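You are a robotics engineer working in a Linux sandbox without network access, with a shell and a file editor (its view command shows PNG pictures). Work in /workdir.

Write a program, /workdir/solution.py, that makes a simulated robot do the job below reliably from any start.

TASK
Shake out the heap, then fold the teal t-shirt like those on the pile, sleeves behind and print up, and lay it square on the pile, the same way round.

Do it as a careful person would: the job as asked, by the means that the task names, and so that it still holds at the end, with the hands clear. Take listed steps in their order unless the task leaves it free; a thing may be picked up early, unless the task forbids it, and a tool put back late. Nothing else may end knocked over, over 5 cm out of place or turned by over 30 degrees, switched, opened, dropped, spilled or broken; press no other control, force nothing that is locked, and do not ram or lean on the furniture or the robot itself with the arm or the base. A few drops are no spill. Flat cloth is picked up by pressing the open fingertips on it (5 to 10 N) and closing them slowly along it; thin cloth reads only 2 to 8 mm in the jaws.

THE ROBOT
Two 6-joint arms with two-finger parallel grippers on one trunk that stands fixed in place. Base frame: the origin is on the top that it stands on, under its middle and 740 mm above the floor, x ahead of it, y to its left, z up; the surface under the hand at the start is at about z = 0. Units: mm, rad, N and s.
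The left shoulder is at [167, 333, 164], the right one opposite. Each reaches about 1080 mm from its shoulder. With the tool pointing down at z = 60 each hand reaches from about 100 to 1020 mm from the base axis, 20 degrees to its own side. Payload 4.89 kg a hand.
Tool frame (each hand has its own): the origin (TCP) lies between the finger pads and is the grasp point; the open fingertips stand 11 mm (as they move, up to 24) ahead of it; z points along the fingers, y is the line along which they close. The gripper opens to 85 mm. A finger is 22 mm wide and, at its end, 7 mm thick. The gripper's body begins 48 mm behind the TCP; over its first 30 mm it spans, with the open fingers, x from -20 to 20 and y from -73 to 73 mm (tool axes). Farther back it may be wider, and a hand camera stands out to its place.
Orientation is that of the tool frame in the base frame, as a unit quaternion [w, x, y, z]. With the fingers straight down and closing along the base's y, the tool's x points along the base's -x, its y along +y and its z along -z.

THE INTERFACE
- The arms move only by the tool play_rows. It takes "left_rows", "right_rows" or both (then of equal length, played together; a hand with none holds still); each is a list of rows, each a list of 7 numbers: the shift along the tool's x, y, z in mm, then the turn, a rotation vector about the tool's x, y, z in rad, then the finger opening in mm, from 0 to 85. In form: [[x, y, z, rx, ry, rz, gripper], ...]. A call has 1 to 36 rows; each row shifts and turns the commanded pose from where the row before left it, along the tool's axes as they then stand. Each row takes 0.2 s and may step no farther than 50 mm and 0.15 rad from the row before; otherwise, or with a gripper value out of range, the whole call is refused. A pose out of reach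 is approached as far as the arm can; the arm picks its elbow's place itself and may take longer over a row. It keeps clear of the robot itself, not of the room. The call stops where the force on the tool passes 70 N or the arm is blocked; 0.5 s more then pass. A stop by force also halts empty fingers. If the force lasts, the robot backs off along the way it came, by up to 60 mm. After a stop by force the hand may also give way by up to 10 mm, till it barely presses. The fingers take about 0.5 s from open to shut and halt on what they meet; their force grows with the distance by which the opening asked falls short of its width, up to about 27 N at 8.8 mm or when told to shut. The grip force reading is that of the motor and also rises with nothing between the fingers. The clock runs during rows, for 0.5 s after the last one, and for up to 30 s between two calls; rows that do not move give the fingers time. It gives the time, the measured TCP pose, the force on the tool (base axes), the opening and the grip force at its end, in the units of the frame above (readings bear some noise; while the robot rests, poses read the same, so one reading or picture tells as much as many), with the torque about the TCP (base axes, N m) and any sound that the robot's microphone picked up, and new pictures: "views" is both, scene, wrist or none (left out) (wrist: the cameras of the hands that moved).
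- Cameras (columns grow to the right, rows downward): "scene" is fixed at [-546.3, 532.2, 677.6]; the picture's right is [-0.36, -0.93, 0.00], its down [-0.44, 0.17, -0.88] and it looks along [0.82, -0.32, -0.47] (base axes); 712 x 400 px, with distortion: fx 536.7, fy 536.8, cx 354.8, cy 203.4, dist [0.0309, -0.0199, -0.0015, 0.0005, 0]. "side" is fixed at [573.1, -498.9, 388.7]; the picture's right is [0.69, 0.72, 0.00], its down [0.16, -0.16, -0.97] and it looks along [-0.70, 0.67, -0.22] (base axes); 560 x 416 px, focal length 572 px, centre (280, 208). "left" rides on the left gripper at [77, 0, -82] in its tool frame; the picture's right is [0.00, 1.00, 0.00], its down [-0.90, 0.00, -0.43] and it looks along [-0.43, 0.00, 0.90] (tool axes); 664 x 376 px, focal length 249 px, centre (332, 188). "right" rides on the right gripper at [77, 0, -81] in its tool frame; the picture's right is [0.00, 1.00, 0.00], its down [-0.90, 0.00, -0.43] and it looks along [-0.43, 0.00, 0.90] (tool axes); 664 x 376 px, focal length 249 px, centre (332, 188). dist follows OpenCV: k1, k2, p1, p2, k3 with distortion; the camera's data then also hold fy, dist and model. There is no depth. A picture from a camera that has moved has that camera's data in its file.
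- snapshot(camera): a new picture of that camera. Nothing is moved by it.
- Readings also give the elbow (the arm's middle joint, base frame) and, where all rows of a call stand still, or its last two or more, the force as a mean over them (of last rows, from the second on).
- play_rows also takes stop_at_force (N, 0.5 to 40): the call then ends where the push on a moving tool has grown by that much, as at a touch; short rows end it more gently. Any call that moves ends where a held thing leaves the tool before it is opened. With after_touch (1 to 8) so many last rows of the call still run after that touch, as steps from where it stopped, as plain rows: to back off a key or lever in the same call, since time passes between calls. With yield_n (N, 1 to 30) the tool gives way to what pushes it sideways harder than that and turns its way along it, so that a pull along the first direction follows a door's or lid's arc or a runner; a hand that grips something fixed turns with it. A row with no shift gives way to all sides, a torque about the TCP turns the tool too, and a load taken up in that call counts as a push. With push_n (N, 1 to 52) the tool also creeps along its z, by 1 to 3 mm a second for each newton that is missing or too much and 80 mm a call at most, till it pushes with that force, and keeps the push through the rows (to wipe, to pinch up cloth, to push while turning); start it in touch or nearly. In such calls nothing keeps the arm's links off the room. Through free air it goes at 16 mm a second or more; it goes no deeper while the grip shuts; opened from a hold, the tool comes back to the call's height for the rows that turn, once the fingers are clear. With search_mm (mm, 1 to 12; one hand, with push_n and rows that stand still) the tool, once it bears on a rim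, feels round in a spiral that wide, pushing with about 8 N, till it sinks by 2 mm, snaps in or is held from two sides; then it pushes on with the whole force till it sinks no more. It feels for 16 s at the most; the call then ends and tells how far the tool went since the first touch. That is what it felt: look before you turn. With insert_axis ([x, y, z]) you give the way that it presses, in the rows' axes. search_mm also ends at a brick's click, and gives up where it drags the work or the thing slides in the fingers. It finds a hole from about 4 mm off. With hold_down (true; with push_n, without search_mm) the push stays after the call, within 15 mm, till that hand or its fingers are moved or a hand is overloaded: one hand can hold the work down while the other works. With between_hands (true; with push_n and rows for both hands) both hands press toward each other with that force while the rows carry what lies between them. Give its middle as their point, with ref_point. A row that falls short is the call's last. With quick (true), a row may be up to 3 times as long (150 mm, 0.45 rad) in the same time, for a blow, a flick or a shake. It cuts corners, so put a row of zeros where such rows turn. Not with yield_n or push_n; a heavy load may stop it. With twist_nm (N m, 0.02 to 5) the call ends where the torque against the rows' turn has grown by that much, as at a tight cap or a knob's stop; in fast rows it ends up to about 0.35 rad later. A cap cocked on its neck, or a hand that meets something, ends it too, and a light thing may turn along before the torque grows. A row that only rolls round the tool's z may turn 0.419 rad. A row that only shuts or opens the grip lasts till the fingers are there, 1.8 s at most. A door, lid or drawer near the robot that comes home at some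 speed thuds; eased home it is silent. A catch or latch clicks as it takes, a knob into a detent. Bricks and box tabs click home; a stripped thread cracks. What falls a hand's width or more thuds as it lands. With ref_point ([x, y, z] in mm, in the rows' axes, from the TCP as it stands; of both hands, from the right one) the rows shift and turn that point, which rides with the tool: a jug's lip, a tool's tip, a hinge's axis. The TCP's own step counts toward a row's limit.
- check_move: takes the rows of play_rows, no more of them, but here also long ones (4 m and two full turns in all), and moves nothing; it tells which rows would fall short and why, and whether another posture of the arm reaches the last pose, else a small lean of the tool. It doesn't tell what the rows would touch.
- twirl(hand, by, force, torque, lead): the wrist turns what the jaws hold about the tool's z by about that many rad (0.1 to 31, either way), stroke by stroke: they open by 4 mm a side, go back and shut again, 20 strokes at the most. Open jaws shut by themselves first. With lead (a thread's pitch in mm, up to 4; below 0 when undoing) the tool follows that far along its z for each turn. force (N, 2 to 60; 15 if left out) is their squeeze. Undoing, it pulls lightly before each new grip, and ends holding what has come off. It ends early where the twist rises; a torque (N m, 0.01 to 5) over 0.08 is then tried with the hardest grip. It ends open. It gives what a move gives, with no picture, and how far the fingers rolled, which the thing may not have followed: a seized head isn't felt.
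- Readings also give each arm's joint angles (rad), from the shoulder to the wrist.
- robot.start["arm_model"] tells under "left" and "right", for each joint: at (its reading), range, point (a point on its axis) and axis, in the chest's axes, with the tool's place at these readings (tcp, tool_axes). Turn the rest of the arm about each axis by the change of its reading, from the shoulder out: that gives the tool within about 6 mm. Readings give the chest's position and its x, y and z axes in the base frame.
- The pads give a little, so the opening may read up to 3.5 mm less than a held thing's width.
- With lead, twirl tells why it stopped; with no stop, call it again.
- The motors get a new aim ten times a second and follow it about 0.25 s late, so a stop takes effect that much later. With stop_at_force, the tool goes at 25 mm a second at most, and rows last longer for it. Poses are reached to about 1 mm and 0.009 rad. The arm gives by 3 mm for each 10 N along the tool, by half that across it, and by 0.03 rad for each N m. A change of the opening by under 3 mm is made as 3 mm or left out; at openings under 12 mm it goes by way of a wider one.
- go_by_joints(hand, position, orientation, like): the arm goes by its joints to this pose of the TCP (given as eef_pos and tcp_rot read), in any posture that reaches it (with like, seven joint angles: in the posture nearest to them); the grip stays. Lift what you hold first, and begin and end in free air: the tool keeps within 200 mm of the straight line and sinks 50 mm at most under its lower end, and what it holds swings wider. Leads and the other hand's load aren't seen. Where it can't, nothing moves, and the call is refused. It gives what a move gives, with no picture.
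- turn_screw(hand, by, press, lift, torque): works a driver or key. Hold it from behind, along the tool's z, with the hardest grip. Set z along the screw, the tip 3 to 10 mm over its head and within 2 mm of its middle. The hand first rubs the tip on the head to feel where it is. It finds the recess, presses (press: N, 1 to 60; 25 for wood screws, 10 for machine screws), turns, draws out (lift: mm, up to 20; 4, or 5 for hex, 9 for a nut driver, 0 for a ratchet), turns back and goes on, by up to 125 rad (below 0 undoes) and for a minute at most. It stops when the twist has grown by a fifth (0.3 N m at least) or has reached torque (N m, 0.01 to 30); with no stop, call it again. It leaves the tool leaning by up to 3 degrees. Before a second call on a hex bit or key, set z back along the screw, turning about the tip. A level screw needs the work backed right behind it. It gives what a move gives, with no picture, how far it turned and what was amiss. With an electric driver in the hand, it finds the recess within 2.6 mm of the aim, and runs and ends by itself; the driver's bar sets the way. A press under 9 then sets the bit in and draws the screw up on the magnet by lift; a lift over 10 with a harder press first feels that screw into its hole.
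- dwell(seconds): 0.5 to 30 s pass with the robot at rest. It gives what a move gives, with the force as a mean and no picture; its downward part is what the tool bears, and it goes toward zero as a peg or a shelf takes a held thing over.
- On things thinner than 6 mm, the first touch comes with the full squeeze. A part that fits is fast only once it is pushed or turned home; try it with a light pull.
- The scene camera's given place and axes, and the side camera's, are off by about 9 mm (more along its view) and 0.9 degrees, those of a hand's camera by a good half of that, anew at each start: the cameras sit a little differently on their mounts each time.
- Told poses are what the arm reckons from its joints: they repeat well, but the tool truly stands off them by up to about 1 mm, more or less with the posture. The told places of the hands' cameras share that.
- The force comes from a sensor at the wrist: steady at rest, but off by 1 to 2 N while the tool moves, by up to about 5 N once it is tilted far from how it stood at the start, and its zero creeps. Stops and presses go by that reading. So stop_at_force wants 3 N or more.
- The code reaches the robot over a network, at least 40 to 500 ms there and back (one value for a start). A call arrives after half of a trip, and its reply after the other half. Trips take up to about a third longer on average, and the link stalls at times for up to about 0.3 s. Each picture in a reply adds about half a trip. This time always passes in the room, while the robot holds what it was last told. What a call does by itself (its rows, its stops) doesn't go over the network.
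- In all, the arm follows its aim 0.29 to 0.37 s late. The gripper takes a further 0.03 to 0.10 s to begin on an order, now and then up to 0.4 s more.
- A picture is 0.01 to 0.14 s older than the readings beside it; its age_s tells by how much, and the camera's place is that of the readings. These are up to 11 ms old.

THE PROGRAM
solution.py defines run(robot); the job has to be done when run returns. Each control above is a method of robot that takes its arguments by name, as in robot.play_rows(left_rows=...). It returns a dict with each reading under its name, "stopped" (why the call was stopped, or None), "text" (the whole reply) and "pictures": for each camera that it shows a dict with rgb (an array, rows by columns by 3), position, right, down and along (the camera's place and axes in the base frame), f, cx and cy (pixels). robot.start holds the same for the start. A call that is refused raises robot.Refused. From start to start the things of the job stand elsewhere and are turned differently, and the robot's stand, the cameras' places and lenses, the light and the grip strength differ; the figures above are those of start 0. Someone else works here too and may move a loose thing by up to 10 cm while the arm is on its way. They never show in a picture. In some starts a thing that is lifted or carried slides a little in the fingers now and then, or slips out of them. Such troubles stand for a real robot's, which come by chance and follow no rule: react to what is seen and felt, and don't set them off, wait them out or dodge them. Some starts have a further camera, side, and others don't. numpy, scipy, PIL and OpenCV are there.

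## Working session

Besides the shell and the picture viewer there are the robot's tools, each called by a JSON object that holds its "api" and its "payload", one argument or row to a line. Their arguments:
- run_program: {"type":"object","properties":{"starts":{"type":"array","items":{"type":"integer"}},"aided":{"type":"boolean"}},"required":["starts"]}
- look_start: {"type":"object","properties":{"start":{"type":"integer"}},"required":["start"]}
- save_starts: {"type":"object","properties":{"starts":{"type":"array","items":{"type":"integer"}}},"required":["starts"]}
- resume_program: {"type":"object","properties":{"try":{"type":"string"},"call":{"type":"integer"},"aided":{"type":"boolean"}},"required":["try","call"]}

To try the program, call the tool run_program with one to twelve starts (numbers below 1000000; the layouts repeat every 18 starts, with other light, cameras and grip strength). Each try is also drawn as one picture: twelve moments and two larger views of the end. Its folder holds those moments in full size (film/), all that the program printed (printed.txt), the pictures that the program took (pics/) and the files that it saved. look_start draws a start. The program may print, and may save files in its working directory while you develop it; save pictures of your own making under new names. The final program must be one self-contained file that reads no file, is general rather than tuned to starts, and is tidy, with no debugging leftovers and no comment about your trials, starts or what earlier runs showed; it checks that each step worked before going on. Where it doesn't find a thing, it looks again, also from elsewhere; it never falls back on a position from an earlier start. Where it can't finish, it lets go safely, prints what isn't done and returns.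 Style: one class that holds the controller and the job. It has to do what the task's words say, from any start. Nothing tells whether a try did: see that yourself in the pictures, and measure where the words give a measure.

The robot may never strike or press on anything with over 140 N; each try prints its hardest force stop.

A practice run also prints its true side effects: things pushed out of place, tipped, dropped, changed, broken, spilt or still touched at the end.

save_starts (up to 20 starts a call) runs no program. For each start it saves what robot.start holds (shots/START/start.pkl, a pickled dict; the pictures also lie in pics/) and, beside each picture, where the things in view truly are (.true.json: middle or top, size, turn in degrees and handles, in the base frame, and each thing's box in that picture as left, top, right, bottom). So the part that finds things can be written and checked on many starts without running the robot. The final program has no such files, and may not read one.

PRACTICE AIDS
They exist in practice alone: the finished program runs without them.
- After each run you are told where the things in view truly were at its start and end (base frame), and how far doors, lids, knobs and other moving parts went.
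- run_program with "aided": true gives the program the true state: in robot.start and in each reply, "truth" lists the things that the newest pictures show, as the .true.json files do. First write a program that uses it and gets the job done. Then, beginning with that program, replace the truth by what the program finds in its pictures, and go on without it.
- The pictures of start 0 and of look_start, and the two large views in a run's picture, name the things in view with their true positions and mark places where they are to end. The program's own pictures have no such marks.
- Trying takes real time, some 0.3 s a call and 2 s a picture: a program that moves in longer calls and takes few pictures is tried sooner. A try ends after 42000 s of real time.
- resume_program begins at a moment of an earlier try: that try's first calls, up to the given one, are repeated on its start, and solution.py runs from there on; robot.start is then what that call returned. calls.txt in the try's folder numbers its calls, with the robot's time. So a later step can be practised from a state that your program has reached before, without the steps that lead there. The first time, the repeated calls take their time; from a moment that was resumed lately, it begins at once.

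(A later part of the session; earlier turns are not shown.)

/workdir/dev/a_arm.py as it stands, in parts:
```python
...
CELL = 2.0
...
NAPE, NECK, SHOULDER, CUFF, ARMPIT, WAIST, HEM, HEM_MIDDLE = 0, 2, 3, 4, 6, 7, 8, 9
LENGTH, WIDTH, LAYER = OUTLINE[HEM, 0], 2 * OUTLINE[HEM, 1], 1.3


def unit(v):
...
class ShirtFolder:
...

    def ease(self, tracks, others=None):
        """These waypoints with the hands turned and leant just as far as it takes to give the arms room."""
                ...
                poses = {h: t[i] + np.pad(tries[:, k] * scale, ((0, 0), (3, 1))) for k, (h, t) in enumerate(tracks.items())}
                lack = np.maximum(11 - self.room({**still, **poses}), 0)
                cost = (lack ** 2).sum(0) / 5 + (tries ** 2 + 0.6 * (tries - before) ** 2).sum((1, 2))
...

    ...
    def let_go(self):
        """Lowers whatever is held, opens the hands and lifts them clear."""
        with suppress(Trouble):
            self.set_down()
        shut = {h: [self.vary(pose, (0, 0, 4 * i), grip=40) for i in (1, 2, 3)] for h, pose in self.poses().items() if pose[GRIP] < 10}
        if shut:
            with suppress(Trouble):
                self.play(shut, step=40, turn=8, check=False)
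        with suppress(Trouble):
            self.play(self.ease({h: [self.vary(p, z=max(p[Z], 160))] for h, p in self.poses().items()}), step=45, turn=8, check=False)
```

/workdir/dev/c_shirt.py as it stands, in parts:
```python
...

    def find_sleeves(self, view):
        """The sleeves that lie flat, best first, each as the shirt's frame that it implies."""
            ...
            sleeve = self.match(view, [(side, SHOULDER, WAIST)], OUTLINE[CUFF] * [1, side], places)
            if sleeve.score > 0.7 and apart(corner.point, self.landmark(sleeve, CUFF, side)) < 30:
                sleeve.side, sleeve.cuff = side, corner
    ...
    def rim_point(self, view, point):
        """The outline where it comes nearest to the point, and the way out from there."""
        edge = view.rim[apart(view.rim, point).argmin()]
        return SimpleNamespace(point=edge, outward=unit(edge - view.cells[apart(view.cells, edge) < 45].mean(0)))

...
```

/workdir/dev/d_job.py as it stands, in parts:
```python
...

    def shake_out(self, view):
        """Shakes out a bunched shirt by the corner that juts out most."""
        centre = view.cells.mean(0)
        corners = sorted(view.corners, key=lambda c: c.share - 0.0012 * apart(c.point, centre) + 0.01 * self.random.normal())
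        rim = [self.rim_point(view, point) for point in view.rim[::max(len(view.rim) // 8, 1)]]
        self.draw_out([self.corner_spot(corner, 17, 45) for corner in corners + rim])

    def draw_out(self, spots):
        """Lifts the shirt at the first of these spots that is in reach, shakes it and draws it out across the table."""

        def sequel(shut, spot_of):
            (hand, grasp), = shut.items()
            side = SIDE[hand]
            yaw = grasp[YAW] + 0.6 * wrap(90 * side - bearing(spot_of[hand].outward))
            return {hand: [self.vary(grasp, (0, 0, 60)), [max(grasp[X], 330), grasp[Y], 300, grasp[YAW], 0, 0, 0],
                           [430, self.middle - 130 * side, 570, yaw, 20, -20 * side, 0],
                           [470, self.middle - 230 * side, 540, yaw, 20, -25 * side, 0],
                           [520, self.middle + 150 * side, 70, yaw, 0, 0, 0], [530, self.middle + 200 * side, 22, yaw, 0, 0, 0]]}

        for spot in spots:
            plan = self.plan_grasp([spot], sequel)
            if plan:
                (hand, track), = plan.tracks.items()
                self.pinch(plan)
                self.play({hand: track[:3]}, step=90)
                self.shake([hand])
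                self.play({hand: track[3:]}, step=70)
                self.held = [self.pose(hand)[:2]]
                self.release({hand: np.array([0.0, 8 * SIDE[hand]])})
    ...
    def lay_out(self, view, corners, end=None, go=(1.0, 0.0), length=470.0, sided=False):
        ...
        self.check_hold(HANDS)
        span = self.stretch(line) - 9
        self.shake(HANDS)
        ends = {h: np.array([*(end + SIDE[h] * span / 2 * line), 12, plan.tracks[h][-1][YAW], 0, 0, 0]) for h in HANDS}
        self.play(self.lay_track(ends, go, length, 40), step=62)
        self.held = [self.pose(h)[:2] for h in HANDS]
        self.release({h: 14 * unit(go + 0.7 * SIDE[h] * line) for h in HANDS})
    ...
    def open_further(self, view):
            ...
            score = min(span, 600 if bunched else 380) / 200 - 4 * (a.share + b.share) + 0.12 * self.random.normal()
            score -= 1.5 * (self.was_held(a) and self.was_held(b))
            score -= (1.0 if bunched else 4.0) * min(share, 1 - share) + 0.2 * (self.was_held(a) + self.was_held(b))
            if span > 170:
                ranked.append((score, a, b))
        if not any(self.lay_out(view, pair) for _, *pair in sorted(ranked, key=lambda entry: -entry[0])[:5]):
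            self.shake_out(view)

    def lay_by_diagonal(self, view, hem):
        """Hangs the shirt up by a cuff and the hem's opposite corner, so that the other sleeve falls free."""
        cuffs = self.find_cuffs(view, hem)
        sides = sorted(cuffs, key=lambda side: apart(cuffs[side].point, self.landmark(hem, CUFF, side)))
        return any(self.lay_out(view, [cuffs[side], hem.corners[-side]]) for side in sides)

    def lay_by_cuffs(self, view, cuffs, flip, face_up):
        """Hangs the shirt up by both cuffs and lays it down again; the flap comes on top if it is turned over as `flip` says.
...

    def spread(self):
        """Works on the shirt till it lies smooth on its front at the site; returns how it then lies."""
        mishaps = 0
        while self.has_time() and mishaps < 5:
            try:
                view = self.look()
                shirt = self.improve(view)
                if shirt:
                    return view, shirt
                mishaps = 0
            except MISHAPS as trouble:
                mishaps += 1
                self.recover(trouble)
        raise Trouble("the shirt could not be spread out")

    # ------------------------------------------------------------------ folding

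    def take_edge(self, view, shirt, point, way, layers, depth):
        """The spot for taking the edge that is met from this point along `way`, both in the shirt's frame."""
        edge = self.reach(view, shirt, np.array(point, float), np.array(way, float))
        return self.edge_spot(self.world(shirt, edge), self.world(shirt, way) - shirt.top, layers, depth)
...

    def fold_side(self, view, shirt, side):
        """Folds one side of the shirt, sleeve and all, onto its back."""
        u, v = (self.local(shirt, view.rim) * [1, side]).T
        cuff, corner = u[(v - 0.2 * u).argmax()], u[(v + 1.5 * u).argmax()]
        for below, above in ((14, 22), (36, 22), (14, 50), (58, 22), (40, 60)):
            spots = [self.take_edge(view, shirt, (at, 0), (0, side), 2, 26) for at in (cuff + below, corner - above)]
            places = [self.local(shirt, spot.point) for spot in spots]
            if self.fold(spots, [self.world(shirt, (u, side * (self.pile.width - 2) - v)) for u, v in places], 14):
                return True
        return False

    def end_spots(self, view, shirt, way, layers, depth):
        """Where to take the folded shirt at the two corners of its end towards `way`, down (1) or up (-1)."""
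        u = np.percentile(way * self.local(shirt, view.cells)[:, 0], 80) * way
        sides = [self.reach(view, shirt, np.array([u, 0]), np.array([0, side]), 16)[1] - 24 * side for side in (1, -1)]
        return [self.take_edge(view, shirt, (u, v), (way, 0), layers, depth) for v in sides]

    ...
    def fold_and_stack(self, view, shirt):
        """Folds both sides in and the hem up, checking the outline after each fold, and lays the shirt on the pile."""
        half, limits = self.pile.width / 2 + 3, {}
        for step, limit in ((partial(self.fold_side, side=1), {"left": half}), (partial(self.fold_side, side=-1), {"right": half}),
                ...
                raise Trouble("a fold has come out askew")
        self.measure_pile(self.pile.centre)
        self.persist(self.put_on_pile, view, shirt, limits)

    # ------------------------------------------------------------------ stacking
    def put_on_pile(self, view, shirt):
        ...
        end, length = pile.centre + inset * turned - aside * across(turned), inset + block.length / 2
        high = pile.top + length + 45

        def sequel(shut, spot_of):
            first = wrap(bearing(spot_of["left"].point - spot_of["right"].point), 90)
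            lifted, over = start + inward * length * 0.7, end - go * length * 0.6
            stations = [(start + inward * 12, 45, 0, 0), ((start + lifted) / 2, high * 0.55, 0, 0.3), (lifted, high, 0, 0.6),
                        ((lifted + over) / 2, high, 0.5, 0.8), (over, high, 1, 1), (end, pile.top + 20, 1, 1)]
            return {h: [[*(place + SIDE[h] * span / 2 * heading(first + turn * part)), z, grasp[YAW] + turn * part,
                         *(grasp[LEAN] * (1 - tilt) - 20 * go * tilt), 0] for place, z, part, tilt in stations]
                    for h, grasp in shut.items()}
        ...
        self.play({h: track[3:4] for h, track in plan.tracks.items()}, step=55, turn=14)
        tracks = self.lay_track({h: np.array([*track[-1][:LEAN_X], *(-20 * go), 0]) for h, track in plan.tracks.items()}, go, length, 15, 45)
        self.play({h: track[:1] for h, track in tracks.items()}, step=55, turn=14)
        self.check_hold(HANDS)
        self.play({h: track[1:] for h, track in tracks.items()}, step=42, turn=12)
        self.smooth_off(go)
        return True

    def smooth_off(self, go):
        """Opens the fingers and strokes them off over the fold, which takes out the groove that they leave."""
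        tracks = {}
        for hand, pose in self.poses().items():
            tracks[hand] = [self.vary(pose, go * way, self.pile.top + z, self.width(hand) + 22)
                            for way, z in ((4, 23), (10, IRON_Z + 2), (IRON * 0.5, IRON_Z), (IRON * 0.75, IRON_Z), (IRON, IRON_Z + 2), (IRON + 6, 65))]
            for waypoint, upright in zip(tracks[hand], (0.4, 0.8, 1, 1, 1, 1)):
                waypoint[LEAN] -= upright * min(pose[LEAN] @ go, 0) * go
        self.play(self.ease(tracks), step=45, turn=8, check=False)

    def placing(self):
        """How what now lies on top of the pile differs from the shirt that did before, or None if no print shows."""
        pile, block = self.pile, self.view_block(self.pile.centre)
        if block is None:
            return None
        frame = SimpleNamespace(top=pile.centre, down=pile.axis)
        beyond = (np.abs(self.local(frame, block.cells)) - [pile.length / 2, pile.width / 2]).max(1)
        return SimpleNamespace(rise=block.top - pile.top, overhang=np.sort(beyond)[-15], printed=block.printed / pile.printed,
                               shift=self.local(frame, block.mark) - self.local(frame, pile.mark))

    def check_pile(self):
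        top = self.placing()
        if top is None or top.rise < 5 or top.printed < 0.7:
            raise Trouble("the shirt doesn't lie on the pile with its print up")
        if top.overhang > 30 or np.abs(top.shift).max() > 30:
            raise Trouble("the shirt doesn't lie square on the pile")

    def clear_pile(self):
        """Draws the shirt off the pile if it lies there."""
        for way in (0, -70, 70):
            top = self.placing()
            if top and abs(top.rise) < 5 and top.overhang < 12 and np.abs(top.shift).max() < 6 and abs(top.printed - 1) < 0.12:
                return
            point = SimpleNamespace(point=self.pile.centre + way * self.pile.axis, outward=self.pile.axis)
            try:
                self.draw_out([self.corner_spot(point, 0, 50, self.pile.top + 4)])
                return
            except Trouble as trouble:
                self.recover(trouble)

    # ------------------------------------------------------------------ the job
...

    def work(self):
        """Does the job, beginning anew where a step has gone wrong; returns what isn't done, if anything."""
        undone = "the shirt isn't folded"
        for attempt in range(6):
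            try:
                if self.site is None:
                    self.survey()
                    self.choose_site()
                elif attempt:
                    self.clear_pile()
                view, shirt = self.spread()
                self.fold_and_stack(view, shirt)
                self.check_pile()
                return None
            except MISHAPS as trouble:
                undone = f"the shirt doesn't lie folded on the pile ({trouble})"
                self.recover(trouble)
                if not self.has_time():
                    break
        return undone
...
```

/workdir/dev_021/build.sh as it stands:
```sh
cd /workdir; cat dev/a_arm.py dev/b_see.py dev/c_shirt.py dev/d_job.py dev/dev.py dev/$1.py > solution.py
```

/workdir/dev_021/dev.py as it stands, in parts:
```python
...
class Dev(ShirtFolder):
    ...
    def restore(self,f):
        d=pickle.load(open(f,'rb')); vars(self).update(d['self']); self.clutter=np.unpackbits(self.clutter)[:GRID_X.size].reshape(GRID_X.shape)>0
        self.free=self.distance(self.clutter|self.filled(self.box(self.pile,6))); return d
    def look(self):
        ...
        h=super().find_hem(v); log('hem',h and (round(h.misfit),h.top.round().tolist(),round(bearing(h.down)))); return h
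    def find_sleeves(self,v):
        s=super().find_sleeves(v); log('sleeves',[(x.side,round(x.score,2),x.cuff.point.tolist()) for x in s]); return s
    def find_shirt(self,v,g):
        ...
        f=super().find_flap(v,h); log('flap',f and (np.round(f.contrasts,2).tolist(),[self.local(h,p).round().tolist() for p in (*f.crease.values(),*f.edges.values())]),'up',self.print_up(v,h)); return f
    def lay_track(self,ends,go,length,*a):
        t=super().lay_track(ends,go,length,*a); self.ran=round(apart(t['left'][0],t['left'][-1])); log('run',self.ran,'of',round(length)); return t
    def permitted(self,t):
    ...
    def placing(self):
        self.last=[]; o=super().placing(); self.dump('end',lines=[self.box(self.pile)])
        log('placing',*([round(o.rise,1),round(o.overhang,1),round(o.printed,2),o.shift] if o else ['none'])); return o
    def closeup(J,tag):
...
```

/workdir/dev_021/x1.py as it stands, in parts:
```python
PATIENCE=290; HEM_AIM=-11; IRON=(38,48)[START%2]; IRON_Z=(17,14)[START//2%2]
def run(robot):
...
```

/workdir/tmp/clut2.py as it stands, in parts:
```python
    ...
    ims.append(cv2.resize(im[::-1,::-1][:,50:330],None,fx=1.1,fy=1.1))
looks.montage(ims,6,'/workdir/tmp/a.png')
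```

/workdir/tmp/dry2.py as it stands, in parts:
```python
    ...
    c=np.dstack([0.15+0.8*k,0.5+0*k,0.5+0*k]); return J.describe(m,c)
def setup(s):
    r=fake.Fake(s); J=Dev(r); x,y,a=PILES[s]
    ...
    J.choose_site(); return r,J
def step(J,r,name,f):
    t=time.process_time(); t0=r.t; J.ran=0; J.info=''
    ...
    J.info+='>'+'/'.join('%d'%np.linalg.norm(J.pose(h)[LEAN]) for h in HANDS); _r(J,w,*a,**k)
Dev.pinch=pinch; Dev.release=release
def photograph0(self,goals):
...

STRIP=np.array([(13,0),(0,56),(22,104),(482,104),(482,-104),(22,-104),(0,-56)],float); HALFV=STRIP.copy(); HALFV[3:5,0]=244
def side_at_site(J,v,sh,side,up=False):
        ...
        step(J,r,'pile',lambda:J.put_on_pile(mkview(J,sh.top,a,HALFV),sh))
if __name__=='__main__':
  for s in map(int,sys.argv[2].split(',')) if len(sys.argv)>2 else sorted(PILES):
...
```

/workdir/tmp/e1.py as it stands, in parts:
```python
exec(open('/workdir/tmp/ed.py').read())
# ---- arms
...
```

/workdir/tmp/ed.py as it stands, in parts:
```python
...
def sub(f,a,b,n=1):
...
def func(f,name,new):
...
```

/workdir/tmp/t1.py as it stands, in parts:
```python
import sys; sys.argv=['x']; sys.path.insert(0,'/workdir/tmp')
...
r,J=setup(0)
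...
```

View /workdir/tmp/m.png

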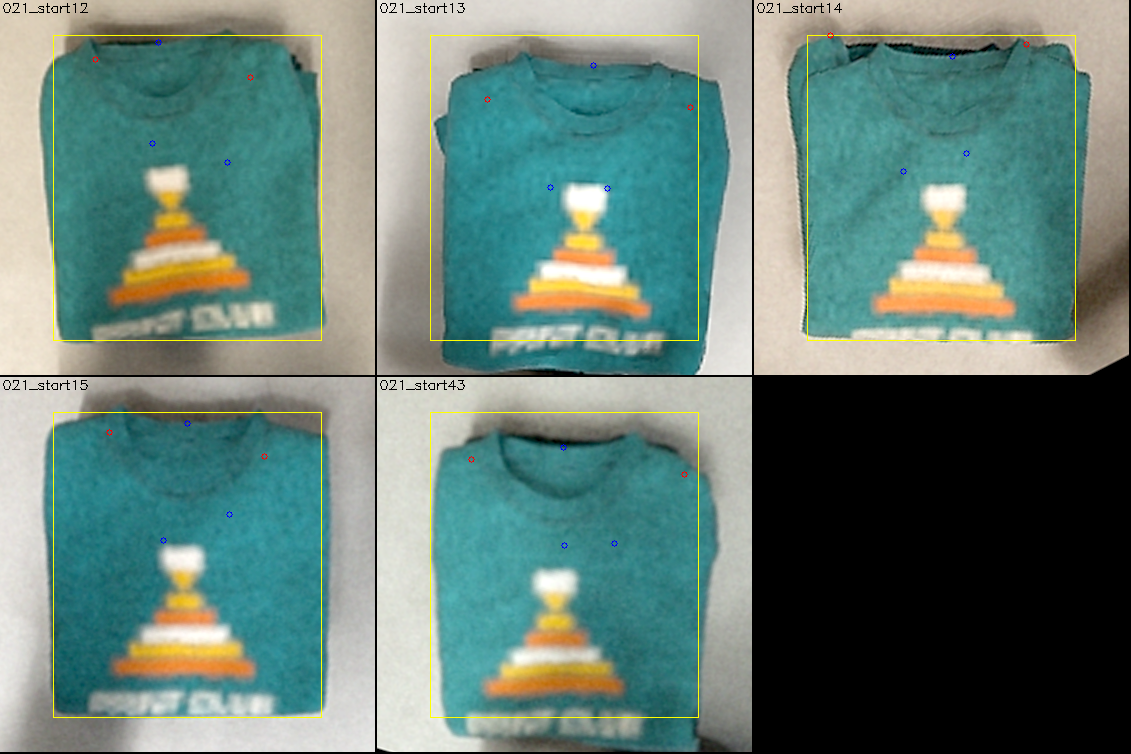

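```bash
cd /workdir; cat > tmp/e2.py <<'E'
exec(open('/workdir/tmp/ed.py').read())
F='d_job.py'
func(F,'shake_out','''
    def shake_out(self, view):
        """Shakes out a bunched shirt by the corner that juts out most, or by another if that has been tried."""
        centre, whim = view.cells.mean(0), 0.01 + 0.04 * self.repeats("shake") ** 2 / 4
        corners = sorted(view.corners, key=lambda c: c.share - 0.0012 * apart(c.point, centre) + 0.2 * self.was_held(c) + whim * self.random.normal())
        rim = [self.rim_point(view, point) for point in view.rim[::max(len(view.rim) // 8, 1)]]
        return self.draw_out([self.corner_spot(corner, 17, 45) for corner in corners + rim])
'''.replace('0.01 + 0.04 * self.repeats("shake") ** 2 / 4','0.01 * self.repeats("shake") ** 2'))
func(F,'draw_out','''
    def draw_out(self, spots):
        """Lifts the shirt at the first of these spots that is in reach, shakes it and draws it out across the table."""

        def sequel(shut, spot_of):
            (hand, grasp), = shut.items()
            yaw = grasp[YAW] + 0.6 * wrap(90 * SIDE[hand] - bearing(spot_of[hand].outward))
            return {hand: [self.vary(grasp, (0, 0, 60)), [max(grasp[X], 330), grasp[Y], 300, grasp[YAW], 0, 0, 0], *self.trail(hand, yaw)]}

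        plan = next(filter(None, (self.plan_grasp([spot], sequel) for spot in spots)), None)
        if plan is None:
            return False
        (hand, track), = plan.tracks.items()
        self.pinch(plan)
        self.play({hand: track[:3]}, step=90)
        self.shake([hand])
        self.play({hand: track[3:]}, step=70)
        self.held = [self.pose(hand)[:2]]
        self.release({hand: np.array([0.0, 8 * SIDE[hand]])})
        return True
''')
sub(F,'''        span = self.stretch(line) - 9
        self.shake(HANDS)
        ends = {h: np.array([*(end + SIDE[h] * span / 2 * line), 12, plan.tracks[h][-1][YAW], 0, 0, 0]) for h in HANDS}
        self.play(self.lay_track(ends, go, length, 40), step=62)
''','''        self.span = self.stretch(line)
        self.shake(HANDS)
        ends = {h: np.array([*(end + SIDE[h] * (self.span - 13) / 2 * line), 12, plan.tracks[h][-1][YAW], 0, 0, 0]) for h in HANDS}
        # Cloth that is let go while stretched snaps back and curls up, so the hands close in at the end.
        self.play(self.lay_track(ends, go, length + 40, 70, closing_in=11), step=62)
''')
func(F,'lay_track','''
    def lay_track(self, ends, go, length, drag, tail, give=0.0):
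        """Waypoints that let hanging cloth down, bottom first, and draw it along `go` till the hands are at `ends`.

        Over the last `tail` mm each hand closes in by `give`.
        """
        top, inward = min(self.pose(h)[Z] - ends[h][Z] for h in HANDS), unit(ends["right"][:2] - ends["left"][:2])
        for short, slack in sorted(itertools.product((0, 0.04, 0.08, 0.13, 0.2, 0.3, 0.45), (0, 12, 30, 60)), key=lambda pair: 250 * pair[0] + pair[1]):
            run = length + drag - length * short
            low = min(length + 3, run + 50, top)
            stations = [(run, top, slack), (run, low, slack)]
            stations += [(run + (tail - run) * part, low + (0.45 * tail - low) * part, slack) for part in (0.3, 0.65, 1)]
            stations += [(0, 0, max(slack, give))]
            tracks = {h: [self.vary(ends[h], (*(SIDE[h] * aside * inward - go * back), up)) for back, up, aside in stations] for h in HANDS}
            for hand, track in tracks.items():
                for pose in track[:-1] * bool(give):
                    pose[:2] += SIDE[hand] * inward * max(210 - apart(pose, self.base[hand]), 0)
            tracks = self.ease(tracks)
            if self.clearance(self.complete(tracks)) > -3 and self.permitted(tracks):
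                return tracks
        raise Trouble("no room to lay the shirt down")
''')
sub(F,'self.lay_track(ends, go, length + 40, 70, closing_in=11)','self.lay_track(ends, go, length, drag=40, tail=70, give=11)')
sub(F,'''            score -= 1.5 * (self.was_held(a) and self.was_held(b))
''','')
sub(F,'''            if span > 170:
                ranked.append((score, a, b))
        if not any(self.lay_out(view, pair) for _, *pair in sorted(ranked, key=lambda entry: -entry[0])[:5]):
            self.shake_out(view)
''','''            if span > 170 and not (self.was_held(a) and self.was_held(b)):
                ranked.append((score, a, b))
        return any(self.lay_out(view, pair) for _, *pair in sorted(ranked, key=lambda entry: -entry[0])[:5])
''')
func(F,'lay_by_diagonal','''
    def lay_by_diagonal(self, view, hem):
        """Hangs the shirt up by its better cuff and a corner of the hem, so that the other sleeve falls free."""
        cuffs = self.find_cuffs(view, hem)
        side = min(cuffs, key=lambda side: apart(cuffs[side].point, self.landmark(hem, CUFF, side)) + 400 * cuffs[side].share)
        return any(self.lay_out(view, [cuffs[a * side], hem.corners[b * side]]) for a, b in ((1, -1), (1, 1), (-1, 1)))
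''')
func(F,'improve','''
    def remedies(self, view, sleeves, hem):
        """Steps, best first, that bring the shirt nearer to lying flat on its front at the site."""
        if hem:
            cuffs, flap, face_up = self.find_cuffs(view, hem), self.find_flap(view, hem), self.print_up(view, hem)
            on_top = bool(flap and flap.on_top)
            if min(side * self.local(hem, cuff.point)[1] for side, cuff in cuffs.items()) > 228:
                if on_top and (face_up or self.at_site(hem)):
                    yield "unfold", partial(self.unfold, flap)
                yield "cuffs", partial(self.lay_by_cuffs, view, cuffs, not on_top, face_up)
        for sleeve in sleeves:
            yield "cuffs", partial(self.lay_by_sleeve, view, sleeve)
        if hem:
            yield "diagonal", partial(self.lay_by_diagonal, view, hem)
        if view.area > 60000 or apart(view.rim[::8, None], view.rim).max() > 330 or len(self.held) == 1:
            yield "open", partial(self.open_further, view)
        yield "shake", partial(self.shake_out, view)

    def repeats(self, name):
        """How often in a row this step has been tried; unfolding doesn't break a row of other steps."""
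        steps = [step for step in self.history if step == name or step != "unfold"]
        return len(list(itertools.takewhile(name.__eq__, reversed(steps))))

    def improve(self, view, sleeves, hem):
        """Does the best step that is in reach and hasn't been tried too often; the heap is shaken out first."""
        limits = {"unfold": 2, "cuffs": 4 if self.span > CUFF_SPAN else 2, "diagonal": 2, "open": 3, "shake": 99}
        for name, step in self.remedies(view, sleeves, hem):
            if self.repeats(name) < limits[name] and (self.history or name == "shake"):
                self.history.append(name)
                if step():
                    return
                self.history.pop()
        raise Trouble("the shirt lies out of reach")
''')
sub('a_arm.py','2 * OUTLINE[HEM, 1], 1.3\n','2 * OUTLINE[HEM, 1], 1.3\nCUFF_SPAN = 512.0\n')
func(F,'spread','''
    def spread(self):
        """Works on the shirt till it lies smooth on its front at the site; returns how it then lies."""
        mishaps = 0
        while self.has_time() and mishaps < 6:
            view = self.look()
            try:
                hem = self.find_hem(view)
                sleeves = self.find_sleeves(view, hem)
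                if sleeves or hem:
                    shirt = self.find_shirt(view, sleeves + [hem] * bool(hem))
                    if self.lies_ready(view, shirt):
                        return view, shirt
                self.improve(view, sleeves, hem)
                mishaps = 0
            except MISHAPS as trouble:
                mishaps += 1
                self.recover(trouble)
        raise Trouble("the shirt could not be spread out")
''')
sub('c_shirt.py','def find_sleeves(self, view):','def find_sleeves(self, view, hem):')
sub('c_shirt.py','''            if sleeve.score > 0.7 and apart''','''            on_hem = hem and hem.misfit < 18 and any(corner is other for other in hem.corners.values())
            if sleeve.score > (0.8 if on_hem else 0.7) and apart''')
sub('c_shirt.py','''        return SimpleNamespace(point=edge, outward=unit(edge - view.cells[apart(view.cells, edge) < 45].mean(0)))''',
'''        near = view.cells[apart(view.cells, edge) < 45]
        return SimpleNamespace(point=edge, outward=unit(edge - near.mean(0)), share=len(near) * CELL ** 2 / (np.pi * 45 ** 2))''')
sub('c_shirt.py','"""The outline where it comes nearest to the point, and the way out from there."""','"""The outline where it comes nearest to the point, the way out from there and the share of cloth round it."""')
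func(F,'fold_side','''
    def fold_side(self, view, shirt, side):
        """Folds one side of the shirt, sleeve and all, onto its back, a little narrower towards the hem."""
        u, v = (self.local(shirt, view.rim) * [1, side]).T
        choices = []
        for places in (u[(v - 0.2 * u).argmax()] + np.array([14, 36, 58]), u[(v + 1.5 * u).argmax()] - np.array([22, 50])):
            spots = [self.take_edge(view, shirt, (place, 0), (0, side), 2, 26) for place in places]
            spots.append(self.corner_spot(spots[0], -8, 30))
            choices.append([spot for spot in spots if any(len(self.grasp_options(h, spot)[0]) for h in HANDS)])
        for spots in itertools.product(*choices):
            targets = [self.world(shirt, self.local(shirt, spot.point) * [1, -1] + [0, side * (self.pile.width - less)])
                       for spot, less in zip(spots, (12, 19))]
            if self.fold(spots, targets, 14):
                return True
        return False
''')
sub(F,'half, limits = self.pile.width / 2 + 3, {}','half, limits = self.pile.width / 2 - 2, {}')
sub(F,'''        self.measure_pile(self.pile.centre)
        self.persist''','''        self.measure_pile(self.pile.centre)
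        self.choose_site()
        self.persist''')
sub(F,'''        high = pile.top + length + 45
''','''        high = pile.top + length + 45
        lean = self.least_lean(end + 25 * go, span)
        # Fingers that lean over the shirt wind some of it round their tips.
        end, span = end + WIND * (lean + 20) * go, span - 3
''')
sub(F,'''                         *(grasp[LEAN] * (1 - tilt) - 20 * go * tilt), 0] for''','''                         *(grasp[LEAN] * (1 - tilt) + lean * go * tilt), 0] for''')
sub(F,'''(lifted, high, 0, 0.6),
                        ((lifted + over) / 2, high, 0.5, 0.8), (over, high, 1, 1), (end, pile.top + 20, 1, 1)]''','''(lifted, high, 0, 0.6),
                        ((lifted + over) / 2, high, 0.5, 0.8), (over, high, 1, 1), (end, pile.top + 21, 1, 1)]''')
sub(F,'''        tracks = self.lay_track({h: np.array([*track[-1][:LEAN_X], *(-20 * go), 0]) for h, track in plan.tracks.items()}, go, length, 15, 45)
''','''        ends = {h: np.array([*track[-1][:YAW], plan.grasps[h][YAW] + turn, *(lean * go), 0]) for h, track in plan.tracks.items()}
        tracks = self.lay_track(ends, go, length, drag=15, tail=45)
''')
sub(F,'''        self.smooth_off(go)
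        return True
''','''        with suppress(Trouble):
            self.smooth_off(go)
        self.let_go()
        return True

    def least_lean(self, place, span):
        """How far the fingers of both hands have to point towards the pile's folded end for the arms to have room there."""
        axis, leans = self.pile.axis, np.arange(-20, MOST_LEAN + 1, 5)
        poses = {h: np.array([[*(place + SIDE[h] * span / 2 * across(axis)), self.pile.top + 30, bearing(axis) - 90 * SIDE[h], *(-lean * axis), 30]
                              for lean in leans]) for h in HANDS}
        return leans[np.argmax(np.minimum(self.room(poses).min(0), 0) - leans / 2)]
''')
func(F,'smooth_off','''
    def smooth_off(self, go):
        """Opens the fingers and strokes them off over the fold, which takes out the groove that they leave."""
        tracks = {}
        for hand, pose in self.poses().items():
            tracks[hand] = [self.vary(pose, go * way, self.pile.top + z + 12, self.width(hand) + 20)
                            for way, z in ((4, 18), (10, IRON_Z + 1), (IRON * 0.5, IRON_Z), (IRON * 0.75, IRON_Z), (IRON, IRON_Z + 3), (IRON + 2, 65))]
            for waypoint, upright in zip(tracks[hand], (0.4, 0.8, 1, 1, 1, 1)):
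                waypoint[LEAN] -= upright * min(pose[LEAN] @ go, 0) * go
        tracks = self.ease(tracks)
        for waypoint in itertools.chain(*tracks.values()):
            waypoint[Z] += np.abs(self.rotations(waypoint)[0, Z, :2]) @ [8, waypoint[GRIP] / 2 + 4] - 12
        self.play(tracks, step=45, turn=8, check=False)
''')
func(F,'placing','''
    def placing(self):
        """How what now lies on top of the pile differs from the shirt that did before, or None if no print shows."""
        pile, block = self.pile, self.view_block(self.pile.centre)
        if block is None:
            return None
        return SimpleNamespace(rise=block.top - pile.top, printed=block.printed / pile.printed, fill=block.fill,
                               growth=np.array([block.length - pile.length, block.width - pile.width]),
                               shift=(block.centre - pile.centre) @ np.column_stack([pile.axis, across(pile.axis)]),
                               turn=wrap(bearing(block.axis) - bearing(pile.axis)))
''')
func(F,'check_pile','''
    def check_pile(self):
        top = self.placing()
        if top is None or top.rise < 8 or top.printed < 0.7:
            raise Trouble("the shirt doesn't lie on the pile with its print up")
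        if top.growth.max() > 35 or top.fill < 0.87 or abs(top.turn) > 12 or np.abs(top.shift).max() > 35:
            raise Trouble("the shirt doesn't lie square on the pile")
''')
func(F,'clear_pile','''
    def clear_pile(self):
        """Draws the shirt off the pile if it lies there."""
        for way in (0, 50, -30):
            top = self.placing()
            if top and top.rise < 10 and abs(top.printed - 1) < 0.25:
                return
            place = SimpleNamespace(point=self.pile.mark + way * self.pile.axis, outward=self.pile.axis)
            try:
                self.draw_out([self.corner_spot(place, 0, 50, self.pile.top + 4)])
            except Trouble as trouble:
                self.recover(trouble)
''')
func(F,'work','''
    def work(self):
        """Does the job, beginning anew where a step has gone wrong; returns what isn't done, if anything."""
        for _ in range(8):
            try:
                if self.site is None:
                    self.survey()
                else:
                    self.clear_pile()
                self.fold_and_stack(*self.spread())
                self.check_pile()
                return None
            except MISHAPS as trouble:
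                undone = f"the shirt doesn't lie folded on the pile ({trouble})"
                self.recover(trouble)
                if not self.has_time():
                    break
        return undone
''')
sub('dev.py',"def find_sleeves(self,v):\n        s=super().find_sleeves(v)","def find_sleeves(self,v,h):\n        s=super().find_sleeves(v,h)")
sub('dev.py',"def lay_track(self,ends,go,length,*a):\n        t=super().lay_track(ends,go,length,*a)","def least_lean(self,*a):\n        self.L=super().least_lean(*a); log('LEAN',self.L); return self.L\n    def lay_track(self,ends,go,length,**k):\n        t=super().lay_track(ends,go,length,**k)")
sub('dev.py',"[round(o.rise,1),round(o.overhang,1),round(o.printed,2),o.shift]","['rise',o.rise,'printed %.2f fill %.2f'%(o.printed,o.fill),'growth',o.growth,'shift',o.shift,'turn',o.turn]")
sub('dev.py',"self.free=self.distance(self.clutter|self.filled(self.box(self.pile,6)))","self.free=self.distance(self.clutter|self.filled(self.box(self.pile)))-5")
sub('x1.py','PATIENCE=290; HEM_AIM=-11; IRON=(38,48)[START%2]; IRON_Z=(17,14)[START//2%2]','PATIENCE=400; HEM_AIM=-18; IRON=36; IRON_Z=16; WIND=0.15; MOST_LEAN=30')
E
python3 tmp/e2.py && sh dev/build.sh x1 && python3 - <<'E'
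p='/workdir/tmp/dry2.py'; s=open(p).read()
a=s.index('def setup(s):'); b=s.index('def step(')
s=s[:a]+'''TUBS.update({8:(391,487,1),9:(397,485,-2),12:(409,533,-12),13:(381,520,-4),16:(362,497,14)})
LAY=pickle.load(open('/workdir/tmp/layouts.pkl','rb'))
def setup(s,grow=3):
    r=fake.Fake(s); J=Dev(r); J.pile=LAY[s]['pile']; J.wall=LAY[s]['wall']
    tx,ty,ta=TUBS[s]; tub=J.filled(J.box(NS(centre=np.array([tx,ty]),axis=heading(ta),length=288,width=218),grow))
    J.clutter=np.maximum.accumulate(tub|(GRID_Y>600),axis=1); J.clutter[:100]|=J.clutter[100]; J.clutter_top=62
    J.choose_site(); return r,J
'''+s[b:]
s=s.replace("STRIP=np.array([(13,0),(0,56),(22,104),(482,104),(482,-104),(22,-104),(0,-56)],float)","STRIP=np.array([(13,0),(0,56),(22,99),(482,95),(482,-95),(22,-99),(0,-56)],float)")
s=s.replace("Dev.pinch=pinch;","_s=Dev.smooth_off\ndef smooth_off(J,go):\n    f=lambda:' '+'|'.join('%d,%d,%d'%(wrap(p[YAW]-bearing(go)-90*SIDE[h]),p[LEAN]@go,p[LEAN]@across(go)) for h,p in J.poses().items())\n    J.info+=' L%d'%J.L+f(); _s(J,go); J.info+=f()+' r%d'%J.room(J.poses()).min()\nDev.smooth_off=smooth_off\nDev.pinch=pinch;")
open(p,'w').write(s)
E
cat > tmp/sites.py <<'E'
import sys; A=sys.argv[1:]; sys.argv=['x']; sys.path.insert(0,'/workdir/tmp')
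exec(open('/workdir/tmp/dry2.py').read().split("if __name__")[0])
sys.path.insert(0,'/workdir/dev'); import looks
ims=[]
for s in range(18):
    t=time.process_time(); r,J=setup(s); m=poly(J,J.world(J.site,TEMPL)); im=np.full(GRID_X.shape+(3,),220,np.uint8); im[J.free<-4]=90; im[m]=(0,150,150); im[GRID_X>J.wall]=120
    for b,R in ((J.base['left'],76),(J.base['right'],76),((0,0),45)): im[np.hypot(GRID_X-b[0],GRID_Y-b[1])<R]=0
    im=cv2.resize(im[::-1,::-1][20:,90:600],None,fx=.6,fy=.6,interpolation=cv2.INTER_AREA); cv2.putText(im,'%d %s %d f%d'%(s,J.site.top.astype(int).tolist(),round(bearing(J.site.down)),J.free[m].min()+5),(2,12),0,.45,(255,0,0),1); ims.append(im)
print(time.process_time()-t); looks.montage(ims,6,'/workdir/tmp/a.png')
E
python3 tmp/sites.py
```

```text
0.20192570900000018
```

View /workdir/tmp/a.png

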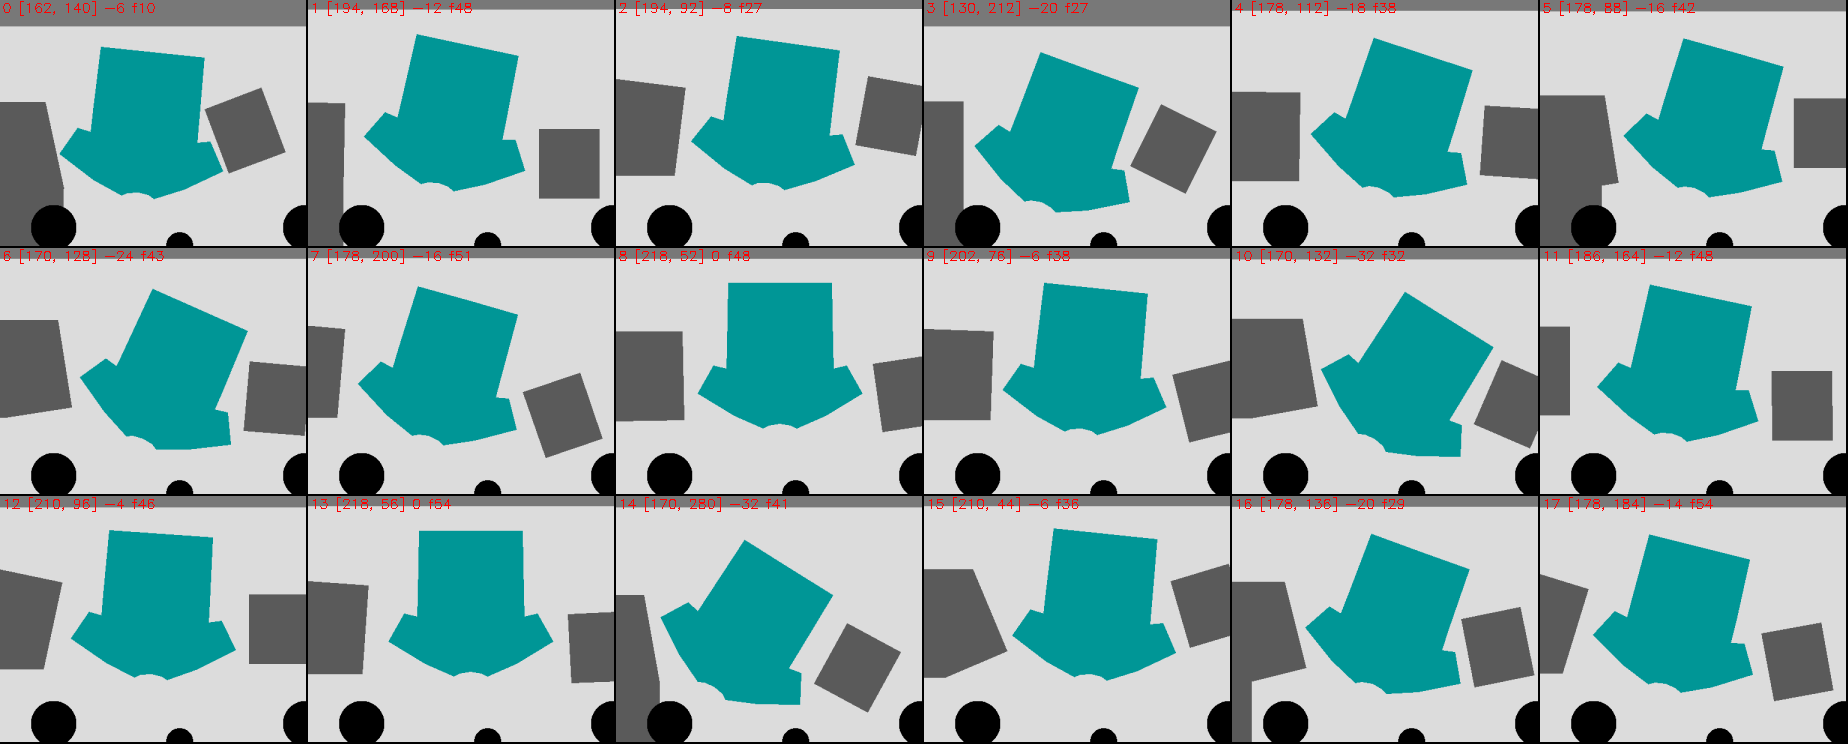

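```bash
cd /workdir; (timeout 560 python3 tmp/dry3.py kfbp 0,1,2,3,4,5,6,7,8 > tmp/d1.txt 2>&1 &) ; timeout 560 python3 tmp/dry3.py kfbp 9,10,11,12,13,14,15,16,17 > tmp/d2.txt 2>&1; sleep 15; cat tmp/d1.txt tmp/d2.txt
```

```text
s 0 site [162. 140.] -6 free 5 11 AK: rl0/0>0/0 go174[390] unfold: lr0/0>9/15 fold+1: lr0/22>19/25 fold-1: rl24/0>20/17 half: lr0/0>15/8 pile: lr0/0 L-5 0,-4,0|0,-4,0 0,0,0|0,1,0 r10[218]
s 1 site [194. 168.] -12 free 61 43 AK: rl0/0>1/0 go168[391] unfold: lr0/0>9/19 fold+1: lr0/13>19/19 fold-1: rl0/0>23/14 half: lr0/0>18/13 pile: lr0/0 L30 -14,38,2|-3,41,5 -13,40,23|21,39,29 r8[218]
s 2 site [194.  92.] -8 free 37 61 AK: rl0/0>2/8 go172[405] unfold: lr0/0>14/20 fold+1: lr0/0>19/19 fold-1: rl0/0>19/19 half: lr0/0>18/18 pile: lr0/0 L-15 -10,-12,0|5,-9,-1 -10,0,0|5,0,-1 r53[218]
s 3 site [130. 212.] -20 free 33 102 AK: rl0/0>2/8 go160[376] unfold: lr0/0>12/8 fold+1: lr22/0>19/19 fold-1: lr0/0>19/19 half: lr0/0>14/2 pile: lr0/0 L-20 0,-19,0|0,-17,7 0,0,0|0,0,7 r11[218]
s 4 site [178. 112.] -18 free 33 49 AK: rl0/0>0/4 go162[391] unfold: lr0/0>15/17 fold+1: lr6/0>19/19 fold-1: rl0/0>20/19 half: lr0/0>8/13 pile: lr0/0 L30 0,29,0|0,30,0 5,37,13|-5,37,20 r9[218]
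s 5 site [178.  88.] -16 free 37 56 AK: rl0/0>0/3 go164[391] unfold: lr0/0>13/18 fold+1: lr0/0>19/19 fold-1: rl0/0>21/19 half: lr0/0>12/10 pile: lr0/0 L25 0,24,0|0,25,0 -4,36,0|6,26,11 r10[217]
s 6 site [170. 128.] -24 free 38 58 AK: rl0/0>1/9 go156[391] unfold: lr0/0>5/12 fold+1: lr0/0>19/20 fold-1: rl0/0>21/20 half: lr0/0>8/6 pile: lr0/0 L30 0,31,1|-4,30,9 1,39,12|-7,20,26 r8[218]
s 7 site [178. 200.] -16 free 55 56 AK: rl0/0>2/9 go164[391] unfold: lr0/0>7/17 fold+1: lr0/13>19/19 fold-1: rl0/0>21/18 half: lr0/0>8/11 pile: lr0/0 L30 7,38,5|0,34,11 20,53,14|-8,21,33 r9[217]
s 8 site [218.  52.] 0 free 43 45 AK: rl0/0>1/1 go-180[405] unfold: lr0/0>19/19 fold+1: lr0/6>19/19 fold-1: rl0/0>19/19 half: lr0/0>20/19 pile: lr0/0 L30 10,38,1|-1,37,6 28,55,24|-9,33,34 r9[218]

s 9 site [202.  76.] -6 free 33 42 AK: rl0/0>0/7 go174[391] unfold: lr0/0>18/17 fold+1: lr0/0>20/20 fold-1: rl6/0>20/19 half: lr0/0>17/18 pile: lr0/0 L30 -16,43,11|20,37,20 23,62,30|5,13,45 r3[218]
s 10 site [170. 132.] -32 free 27 110 AK: rl0/0>0/0 go148[391] unfold: lr0/0>7/11 fold+1: lr6/0>19/20 fold-1: rl0/22>24/20 half: lr0/0>7/5 pile: lr0/0 L30 -11,27,5|2,33,11 -11,31,17|48,10,31 r8[218]
s 11 site [186. 164.] -12 free 87 43 AK: rl0/0>1/0 go168[391] unfold: lr0/0>3/15 fold+1: lr0/13>20/20 fold-1: rl0/0>17/17 half: lr0/0>10/18 pile: lr0/0 L30 4,28,3|3,30,4 1,31,12|-2,24,21 r10[218]
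s 12 site [210.  96.] -4 free 64 41 AK: rl0/0>1/0 go176[391] unfold: lr0/0>12/22 fold+1: lr0/12>14/19 fold-1: rl6/0>19/17 half: lr0/0>21/18 pile: lr0/0 L20 0,19,0|0,19,0 -4,23,1|7,23,9 r10[218]
s 13 site [218.  56.] 0 free 75 49 AK: rl0/0>1/1 go-180[405] unfold: lr0/0>19/19 fold+1: lr0/6>19/19 fold-1: rl0/0>19/19 half: lr0/0>20/19 pile: lr0/0 L30 3,40,8|-17,28,19 40,53,34|5,22,41 r5[218]
s 14 site [170. 280.] -32 free 37 79 AK: rl0/0>1/4 go148[390] unfold: lr0/0>18/5 fold+1: lr0/0>19/19 fold-1: rl0/0>23/15 half: lr0/0>24/15 pile: lr0/0 L-20 -10,-20,1|-1,-19,3 -9,0,3|4,-1,5 r15[218]
s 15 site [210.  44.] -6 free 31 45 AK: rl0/0>2/4 go174[391] unfold: lr0/0>20/19 fold+1: lr12/0>19/19 fold-1: rl0/0>19/19 half: lr0/0>19/19 pile: lr0/0 L5 1,4,1|0,4,0 9,4,2|4,3,-1 r9[218]
s 16 site [178. 136.] -20 free 25 40 AK: rl0/0>1/7 go160[390] unfold: lr0/0>15/15 fold+1: lr22/0>19/19 fold-1: rl13/0>19/19 half: lr0/0>1/15 pile: lr0/0 L30 0,30,0|0,37,0 -20,48,17|0,36,26 r10[218]
s 17 site [178. 184.] -14 free 54 50 AK: rl0/0>3/6 go166[391] unfold: lr0/0>9/16 fold+1: lr0/13>19/19 fold-1: rl0/0>20/19 half: lr0/0>15/12 pile: lr0/0 L30 0,31,4|-1,31,12 2,41,16|-18,21,30 r6[218]
```

```bash
cd /workdir; cat > tmp/e3.py <<'E'
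exec(open('/workdir/tmp/ed.py').read())
F='d_job.py'
func(F,'smooth_off','''
    def smooth_off(self, go):
        """Opens the fingers and strokes them off over the fold, which takes out the groove that they leave."""
        tracks = {h: [] for h in HANDS}
        for (hand, pose), (way, z) in itertools.product(self.poses().items(), ((4, 18), (11, IRON_Z), (IRON - 9, IRON_Z), (IRON, IRON_Z + 3), (IRON - 4, 42))):
            lean, waypoint = pose[LEAN] @ go, self.vary(pose, go * way, grip=self.width(hand) + 20)
            waypoint[LEAN] += go * (lean * way / 100 if lean > 0 else -lean * min(way / 13, 1))
            waypoint[Z] = self.pile.top + z + np.abs(self.rotations(waypoint)[0, Z, :2]) @ [10, waypoint[GRIP] / 2 + 4]
            tracks[hand].append(waypoint)
        self.play(self.ease(tracks, wanted=2), step=45, turn=8, check=False)
''')
sub('a_arm.py','def ease(self, tracks, others=None):','def ease(self, tracks, others=None, wanted=11.0):')
sub('a_arm.py','np.maximum(11 - self.room','np.maximum(wanted - self.room')
sub('a_arm.py','''            self.play(self.ease({h: [self.vary(p, z=max(p[Z], 160))] for h, p in self.poses().items()}), step=45, turn=8, check=False)''',
'''            back = {h: self.rotations(pose)[0, :, Z] * min(pose[Z] - 160, 0) for h, pose in self.poses().items()}
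            self.play(self.ease({h: [self.vary(self.pose(h), back[h])] for h in HANDS}), step=45, turn=8, check=False)''')
E
python3 tmp/e3.py; sh dev/build.sh x1; (timeout 560 python3 tmp/dry3.py p 0,1,2,3,4,5,6,7,8 > tmp/d1.txt 2>&1 &) ; timeout 560 python3 tmp/dry3.py p 9,10,11,12,13,14,15,16,17 > tmp/d2.txt 2>&1; sleep 5; cat tmp/d1.txt tmp/d2.txt | sed 's/site.*pile//'
```

```text
s 0 : lr0/0 L-5 0,-5,0|0,-5,0 0,0,0|0,0,0 r11[218]
s 1 : lr0/0 L30 -3,34,3|-6,31,8 -9,48,6|-6,35,19 r1[218]
s 2 : lr0/0 L-15 1,-13,0|-10,-9,-3 1,0,0|-10,0,-3 r37[218]
s 3 : lr0/0 L-20 0,-20,0|0,-17,7 0,0,0|0,0,7 r11[218]
s 4 : lr0/0 L30 0,29,0|0,30,0 7,43,1|2,38,10 r2[218]
s 5 : lr0/0 L25 0,24,0|0,25,0 0,32,0|0,33,0 r3[217]
s 6 : lr0/0 L30 -4,34,-1|0,33,6 -16,50,4|0,38,18 r0[218]
s 7 : lr0/0 L30 0,38,3|0,27,12 -12,50,12|4,30,27 r1[217]
s 8 : lr0/0 L30 2,39,-2|3,38,4 28,60,8|1,50,20 r1[218]

s 9 : lr0/0 L30 -14,52,4|9,36,14 0,74,9|24,39,36 r1[218]
s 10 : lr0/0 L30 6,26,6|-2,30,13 5,34,12|8,47,25 r1[218]
s 11 : lr0/0 L30 -7,29,3|-3,27,1 -15,38,5|-9,35,13 r2[218]
s 12 : lr0/0 L20 0,19,0|0,19,0 0,25,0|0,29,0 r1[218]
s 13 : lr0/0 L30 6,43,6|3,37,16 12,66,16|-1,40,35 r0[218]
s 14 : lr0/0 L-20 -5,-16,1|0,-21,4 -6,2,2|0,-1,7 r5[218]
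s 15 : lr0/0 L5 0,4,1|0,4,0 0,6,1|0,5,0 r5[218]
s 16 : lr0/0 L30 0,29,0|0,37,0 0,43,6|8,46,16 r0[218]
s 17 : lr0/0 L30 -7,33,3|2,29,11 -10,50,8|-7,33,24 r1[218]
```

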